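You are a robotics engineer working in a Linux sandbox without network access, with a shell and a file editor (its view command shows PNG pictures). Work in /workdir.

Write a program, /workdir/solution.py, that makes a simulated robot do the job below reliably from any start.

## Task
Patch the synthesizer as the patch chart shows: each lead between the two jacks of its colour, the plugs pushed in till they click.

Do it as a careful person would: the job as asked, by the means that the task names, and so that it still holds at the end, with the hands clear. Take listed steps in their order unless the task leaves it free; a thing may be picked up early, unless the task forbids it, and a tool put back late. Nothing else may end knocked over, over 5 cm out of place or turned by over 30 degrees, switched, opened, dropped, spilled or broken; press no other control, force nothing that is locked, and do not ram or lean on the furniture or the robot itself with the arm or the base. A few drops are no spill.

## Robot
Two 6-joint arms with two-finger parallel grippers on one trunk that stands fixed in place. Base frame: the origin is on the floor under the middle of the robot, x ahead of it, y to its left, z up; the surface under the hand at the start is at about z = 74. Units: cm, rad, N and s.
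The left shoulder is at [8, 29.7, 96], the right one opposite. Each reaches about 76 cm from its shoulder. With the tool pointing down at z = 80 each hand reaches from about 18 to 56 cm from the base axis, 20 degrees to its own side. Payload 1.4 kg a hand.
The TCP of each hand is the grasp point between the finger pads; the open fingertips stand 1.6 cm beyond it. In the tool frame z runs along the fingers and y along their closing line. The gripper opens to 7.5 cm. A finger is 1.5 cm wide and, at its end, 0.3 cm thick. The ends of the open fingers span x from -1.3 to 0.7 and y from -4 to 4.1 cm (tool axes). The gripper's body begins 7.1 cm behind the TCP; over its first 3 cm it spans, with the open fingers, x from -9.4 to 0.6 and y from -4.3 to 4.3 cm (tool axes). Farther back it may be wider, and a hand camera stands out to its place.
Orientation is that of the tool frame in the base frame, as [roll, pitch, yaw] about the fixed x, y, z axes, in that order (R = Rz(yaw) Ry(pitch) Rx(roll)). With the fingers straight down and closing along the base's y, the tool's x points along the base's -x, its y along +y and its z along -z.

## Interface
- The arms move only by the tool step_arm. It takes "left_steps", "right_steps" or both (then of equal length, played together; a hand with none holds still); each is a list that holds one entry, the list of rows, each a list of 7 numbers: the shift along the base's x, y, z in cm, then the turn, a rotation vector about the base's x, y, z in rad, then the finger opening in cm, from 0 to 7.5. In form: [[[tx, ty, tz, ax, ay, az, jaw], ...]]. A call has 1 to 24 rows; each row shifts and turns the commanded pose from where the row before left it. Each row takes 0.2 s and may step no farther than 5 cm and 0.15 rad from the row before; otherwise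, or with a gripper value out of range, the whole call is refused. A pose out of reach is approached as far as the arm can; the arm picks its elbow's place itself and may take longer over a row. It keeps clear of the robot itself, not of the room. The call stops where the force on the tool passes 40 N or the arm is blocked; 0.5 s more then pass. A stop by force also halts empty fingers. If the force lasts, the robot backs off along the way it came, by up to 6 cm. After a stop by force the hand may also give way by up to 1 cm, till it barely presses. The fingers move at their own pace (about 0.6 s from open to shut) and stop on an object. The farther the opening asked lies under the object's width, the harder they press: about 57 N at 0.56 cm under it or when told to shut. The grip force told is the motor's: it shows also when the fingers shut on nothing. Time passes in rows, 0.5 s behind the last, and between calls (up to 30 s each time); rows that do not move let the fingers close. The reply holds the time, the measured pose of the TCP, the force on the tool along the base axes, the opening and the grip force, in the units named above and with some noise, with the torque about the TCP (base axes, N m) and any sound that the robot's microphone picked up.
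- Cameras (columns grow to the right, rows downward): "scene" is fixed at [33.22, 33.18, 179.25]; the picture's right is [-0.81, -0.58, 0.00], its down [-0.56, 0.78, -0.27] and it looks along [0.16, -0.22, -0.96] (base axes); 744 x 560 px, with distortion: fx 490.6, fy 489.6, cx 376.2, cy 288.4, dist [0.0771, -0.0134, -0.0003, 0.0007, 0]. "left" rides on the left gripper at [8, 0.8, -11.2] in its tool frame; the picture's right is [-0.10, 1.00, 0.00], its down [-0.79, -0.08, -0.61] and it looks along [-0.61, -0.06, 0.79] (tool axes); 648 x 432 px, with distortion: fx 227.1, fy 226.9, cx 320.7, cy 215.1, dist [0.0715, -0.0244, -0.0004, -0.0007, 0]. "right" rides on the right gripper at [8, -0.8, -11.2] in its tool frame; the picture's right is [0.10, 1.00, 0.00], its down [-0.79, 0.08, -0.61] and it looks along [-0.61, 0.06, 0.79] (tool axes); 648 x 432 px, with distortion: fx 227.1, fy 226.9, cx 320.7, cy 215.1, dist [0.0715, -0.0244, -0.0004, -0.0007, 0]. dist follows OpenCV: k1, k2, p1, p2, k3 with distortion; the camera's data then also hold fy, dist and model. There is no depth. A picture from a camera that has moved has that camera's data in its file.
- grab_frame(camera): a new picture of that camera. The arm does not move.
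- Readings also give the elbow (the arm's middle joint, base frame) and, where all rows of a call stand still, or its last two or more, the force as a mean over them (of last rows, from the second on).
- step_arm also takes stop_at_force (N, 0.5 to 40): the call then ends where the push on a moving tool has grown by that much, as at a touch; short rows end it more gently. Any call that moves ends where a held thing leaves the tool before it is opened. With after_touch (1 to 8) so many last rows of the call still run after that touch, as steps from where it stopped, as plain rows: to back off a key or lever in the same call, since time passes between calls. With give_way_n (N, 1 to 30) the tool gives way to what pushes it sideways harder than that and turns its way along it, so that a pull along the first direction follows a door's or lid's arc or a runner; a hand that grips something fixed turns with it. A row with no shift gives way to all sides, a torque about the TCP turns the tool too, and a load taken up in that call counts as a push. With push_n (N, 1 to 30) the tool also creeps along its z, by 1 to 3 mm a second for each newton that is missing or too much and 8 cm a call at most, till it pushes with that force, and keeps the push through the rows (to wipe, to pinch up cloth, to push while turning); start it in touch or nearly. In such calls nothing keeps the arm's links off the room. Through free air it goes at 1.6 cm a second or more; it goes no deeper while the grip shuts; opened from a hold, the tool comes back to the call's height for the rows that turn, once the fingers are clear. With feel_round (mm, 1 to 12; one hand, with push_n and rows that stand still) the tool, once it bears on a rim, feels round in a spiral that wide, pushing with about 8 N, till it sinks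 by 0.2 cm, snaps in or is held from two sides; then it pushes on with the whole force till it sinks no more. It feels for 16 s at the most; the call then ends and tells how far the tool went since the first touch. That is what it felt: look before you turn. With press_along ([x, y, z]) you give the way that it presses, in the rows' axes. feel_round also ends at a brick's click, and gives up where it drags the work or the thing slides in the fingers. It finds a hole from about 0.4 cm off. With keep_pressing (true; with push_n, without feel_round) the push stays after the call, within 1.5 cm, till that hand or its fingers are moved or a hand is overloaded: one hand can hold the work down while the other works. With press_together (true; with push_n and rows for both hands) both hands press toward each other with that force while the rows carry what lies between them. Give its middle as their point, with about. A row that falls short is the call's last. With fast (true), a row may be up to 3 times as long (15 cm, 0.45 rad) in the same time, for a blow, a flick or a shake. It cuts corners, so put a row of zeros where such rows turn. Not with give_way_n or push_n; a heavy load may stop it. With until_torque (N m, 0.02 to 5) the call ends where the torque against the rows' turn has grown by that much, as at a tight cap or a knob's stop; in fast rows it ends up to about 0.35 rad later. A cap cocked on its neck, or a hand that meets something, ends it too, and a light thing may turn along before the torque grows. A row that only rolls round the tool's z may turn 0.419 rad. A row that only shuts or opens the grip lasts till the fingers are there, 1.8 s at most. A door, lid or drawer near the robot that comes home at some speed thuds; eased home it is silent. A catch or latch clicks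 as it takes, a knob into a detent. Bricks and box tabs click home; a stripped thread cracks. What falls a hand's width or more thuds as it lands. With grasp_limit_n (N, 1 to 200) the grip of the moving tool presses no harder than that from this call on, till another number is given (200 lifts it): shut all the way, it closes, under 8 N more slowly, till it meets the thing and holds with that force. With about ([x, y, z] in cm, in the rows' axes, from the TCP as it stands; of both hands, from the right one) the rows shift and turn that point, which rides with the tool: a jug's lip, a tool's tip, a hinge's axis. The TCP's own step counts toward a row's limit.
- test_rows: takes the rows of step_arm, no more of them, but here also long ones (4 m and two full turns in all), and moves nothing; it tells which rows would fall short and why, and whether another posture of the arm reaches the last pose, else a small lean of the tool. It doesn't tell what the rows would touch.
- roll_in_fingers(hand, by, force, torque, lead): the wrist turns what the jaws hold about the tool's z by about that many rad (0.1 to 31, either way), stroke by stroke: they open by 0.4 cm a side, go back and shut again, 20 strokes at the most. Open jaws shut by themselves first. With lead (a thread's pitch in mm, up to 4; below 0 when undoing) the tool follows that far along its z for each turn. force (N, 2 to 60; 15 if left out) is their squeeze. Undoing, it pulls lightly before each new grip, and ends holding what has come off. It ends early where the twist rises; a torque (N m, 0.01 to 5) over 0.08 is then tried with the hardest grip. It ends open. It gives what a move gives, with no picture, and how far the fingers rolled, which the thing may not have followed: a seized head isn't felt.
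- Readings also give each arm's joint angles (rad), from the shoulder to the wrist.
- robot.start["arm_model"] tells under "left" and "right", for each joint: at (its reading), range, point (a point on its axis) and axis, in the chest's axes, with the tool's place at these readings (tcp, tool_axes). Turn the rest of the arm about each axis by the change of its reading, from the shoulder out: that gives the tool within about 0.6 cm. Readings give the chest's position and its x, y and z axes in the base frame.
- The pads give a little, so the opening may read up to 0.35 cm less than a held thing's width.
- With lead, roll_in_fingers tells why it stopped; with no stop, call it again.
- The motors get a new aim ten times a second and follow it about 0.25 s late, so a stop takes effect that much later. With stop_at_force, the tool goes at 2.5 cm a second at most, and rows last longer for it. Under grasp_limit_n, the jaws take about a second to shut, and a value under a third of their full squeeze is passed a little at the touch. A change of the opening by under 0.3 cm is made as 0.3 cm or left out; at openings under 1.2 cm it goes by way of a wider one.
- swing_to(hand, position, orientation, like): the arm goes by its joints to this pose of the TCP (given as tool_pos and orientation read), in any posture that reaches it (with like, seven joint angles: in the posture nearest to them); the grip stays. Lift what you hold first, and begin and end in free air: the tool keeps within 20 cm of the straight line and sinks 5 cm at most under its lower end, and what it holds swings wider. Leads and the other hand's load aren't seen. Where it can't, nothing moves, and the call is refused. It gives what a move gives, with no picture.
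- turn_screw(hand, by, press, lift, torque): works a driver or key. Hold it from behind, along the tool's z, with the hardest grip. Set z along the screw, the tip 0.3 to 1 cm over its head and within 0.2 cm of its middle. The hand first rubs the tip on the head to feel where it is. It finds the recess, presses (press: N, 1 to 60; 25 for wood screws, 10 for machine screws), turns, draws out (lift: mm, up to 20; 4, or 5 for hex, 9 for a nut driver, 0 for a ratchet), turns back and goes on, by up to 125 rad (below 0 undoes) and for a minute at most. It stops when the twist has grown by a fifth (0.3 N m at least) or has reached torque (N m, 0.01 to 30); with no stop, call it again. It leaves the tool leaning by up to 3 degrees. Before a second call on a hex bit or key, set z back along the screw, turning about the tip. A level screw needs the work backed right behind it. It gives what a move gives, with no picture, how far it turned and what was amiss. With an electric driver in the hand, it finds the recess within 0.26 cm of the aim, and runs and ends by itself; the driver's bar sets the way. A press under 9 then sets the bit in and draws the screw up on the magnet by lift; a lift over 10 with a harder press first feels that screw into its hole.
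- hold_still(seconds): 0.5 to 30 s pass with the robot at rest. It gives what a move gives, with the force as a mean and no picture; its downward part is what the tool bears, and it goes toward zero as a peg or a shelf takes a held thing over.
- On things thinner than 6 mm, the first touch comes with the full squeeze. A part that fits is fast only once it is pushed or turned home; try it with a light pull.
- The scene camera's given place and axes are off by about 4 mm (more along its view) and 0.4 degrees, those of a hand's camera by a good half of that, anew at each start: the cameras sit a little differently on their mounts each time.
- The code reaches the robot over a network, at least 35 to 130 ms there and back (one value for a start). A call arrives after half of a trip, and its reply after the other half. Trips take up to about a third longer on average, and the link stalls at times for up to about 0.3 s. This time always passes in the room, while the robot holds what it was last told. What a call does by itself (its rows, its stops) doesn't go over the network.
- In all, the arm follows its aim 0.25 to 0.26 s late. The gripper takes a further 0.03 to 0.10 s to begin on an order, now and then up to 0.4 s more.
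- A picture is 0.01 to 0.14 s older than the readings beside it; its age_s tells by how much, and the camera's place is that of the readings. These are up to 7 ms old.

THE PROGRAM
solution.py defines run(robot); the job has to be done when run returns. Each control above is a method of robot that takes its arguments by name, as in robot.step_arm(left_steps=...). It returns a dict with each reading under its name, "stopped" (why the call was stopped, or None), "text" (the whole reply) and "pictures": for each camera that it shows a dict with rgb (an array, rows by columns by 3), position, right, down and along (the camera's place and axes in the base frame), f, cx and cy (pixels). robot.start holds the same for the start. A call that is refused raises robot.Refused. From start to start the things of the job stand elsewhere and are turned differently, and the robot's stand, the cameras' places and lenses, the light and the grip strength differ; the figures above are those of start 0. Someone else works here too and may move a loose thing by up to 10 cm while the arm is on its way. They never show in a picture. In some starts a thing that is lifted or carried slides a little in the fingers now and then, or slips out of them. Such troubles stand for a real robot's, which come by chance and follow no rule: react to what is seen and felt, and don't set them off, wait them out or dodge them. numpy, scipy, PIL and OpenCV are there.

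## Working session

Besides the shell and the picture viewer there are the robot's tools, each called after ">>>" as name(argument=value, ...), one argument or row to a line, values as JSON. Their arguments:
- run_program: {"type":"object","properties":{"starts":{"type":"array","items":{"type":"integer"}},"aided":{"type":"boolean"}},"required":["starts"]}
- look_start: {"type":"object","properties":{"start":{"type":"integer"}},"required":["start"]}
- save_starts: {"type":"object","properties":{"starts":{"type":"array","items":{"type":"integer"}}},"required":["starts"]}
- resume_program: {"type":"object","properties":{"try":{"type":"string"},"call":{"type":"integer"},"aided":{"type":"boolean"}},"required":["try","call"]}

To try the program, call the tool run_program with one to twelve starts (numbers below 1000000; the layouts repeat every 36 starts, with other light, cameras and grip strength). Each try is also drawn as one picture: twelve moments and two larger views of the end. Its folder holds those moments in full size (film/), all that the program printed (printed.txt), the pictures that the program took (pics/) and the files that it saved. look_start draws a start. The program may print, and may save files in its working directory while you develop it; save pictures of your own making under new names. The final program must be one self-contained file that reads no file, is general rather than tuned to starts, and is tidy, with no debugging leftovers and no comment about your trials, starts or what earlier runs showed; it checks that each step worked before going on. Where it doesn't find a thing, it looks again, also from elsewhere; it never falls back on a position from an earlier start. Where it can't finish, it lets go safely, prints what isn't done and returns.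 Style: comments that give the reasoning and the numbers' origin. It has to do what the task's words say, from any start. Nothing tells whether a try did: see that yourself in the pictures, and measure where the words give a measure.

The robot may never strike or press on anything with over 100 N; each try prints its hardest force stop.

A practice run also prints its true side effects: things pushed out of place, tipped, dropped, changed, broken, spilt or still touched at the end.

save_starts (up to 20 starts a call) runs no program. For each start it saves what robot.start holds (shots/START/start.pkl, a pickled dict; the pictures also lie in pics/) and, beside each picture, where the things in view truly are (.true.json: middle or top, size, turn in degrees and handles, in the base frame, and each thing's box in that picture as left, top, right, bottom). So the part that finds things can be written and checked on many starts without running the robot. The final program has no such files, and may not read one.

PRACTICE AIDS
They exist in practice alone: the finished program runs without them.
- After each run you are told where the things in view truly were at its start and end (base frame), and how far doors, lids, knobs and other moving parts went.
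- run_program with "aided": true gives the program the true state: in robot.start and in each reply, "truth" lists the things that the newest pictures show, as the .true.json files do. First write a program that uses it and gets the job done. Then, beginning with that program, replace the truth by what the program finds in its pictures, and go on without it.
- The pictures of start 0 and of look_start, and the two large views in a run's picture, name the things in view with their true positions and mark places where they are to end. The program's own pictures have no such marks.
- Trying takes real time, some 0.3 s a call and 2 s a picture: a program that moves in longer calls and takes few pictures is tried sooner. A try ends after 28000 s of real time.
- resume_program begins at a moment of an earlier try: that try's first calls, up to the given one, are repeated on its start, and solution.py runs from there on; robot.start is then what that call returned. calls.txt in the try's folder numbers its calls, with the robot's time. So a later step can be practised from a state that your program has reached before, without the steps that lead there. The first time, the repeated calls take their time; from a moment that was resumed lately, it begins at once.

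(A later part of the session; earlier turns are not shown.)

View /workdir/v/a.jpg

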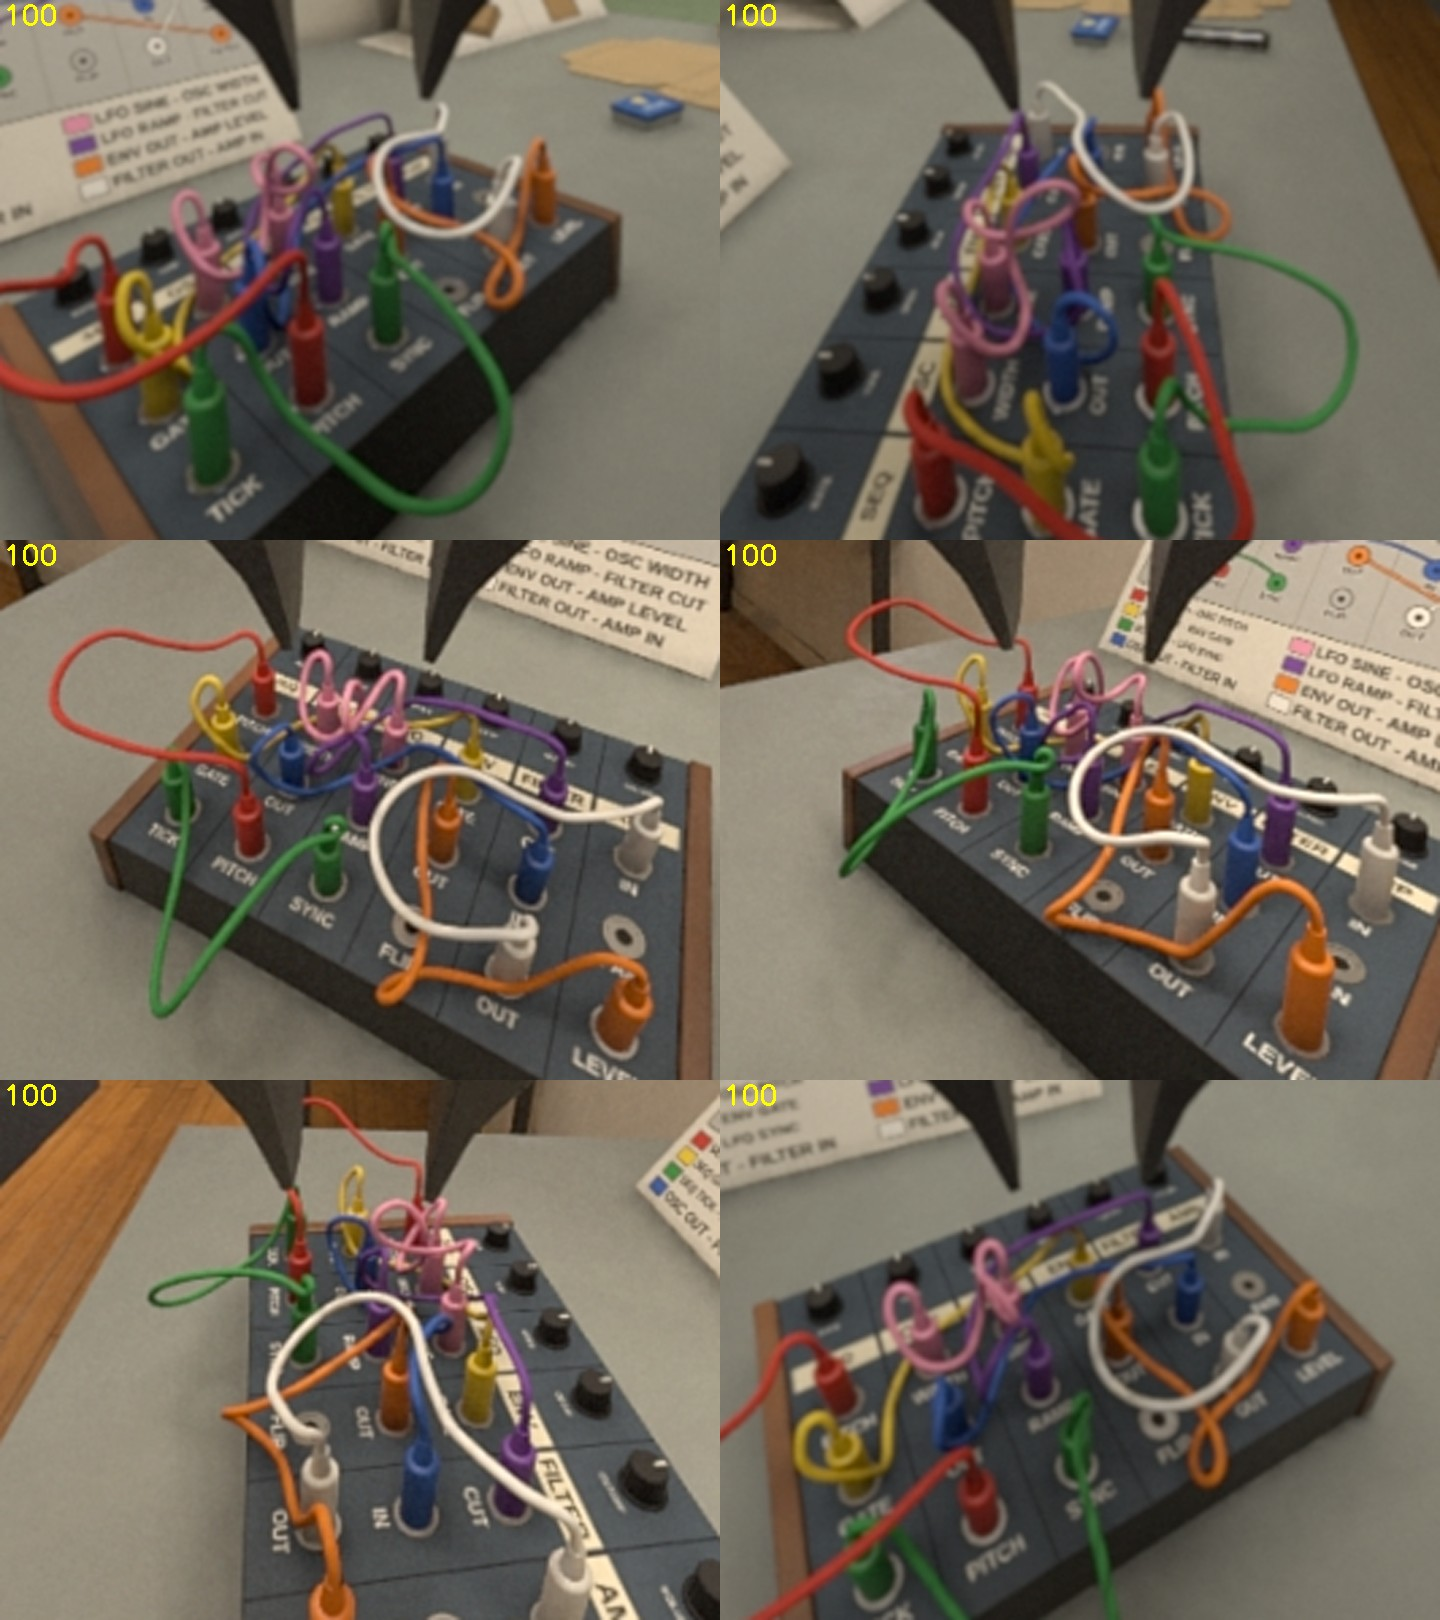

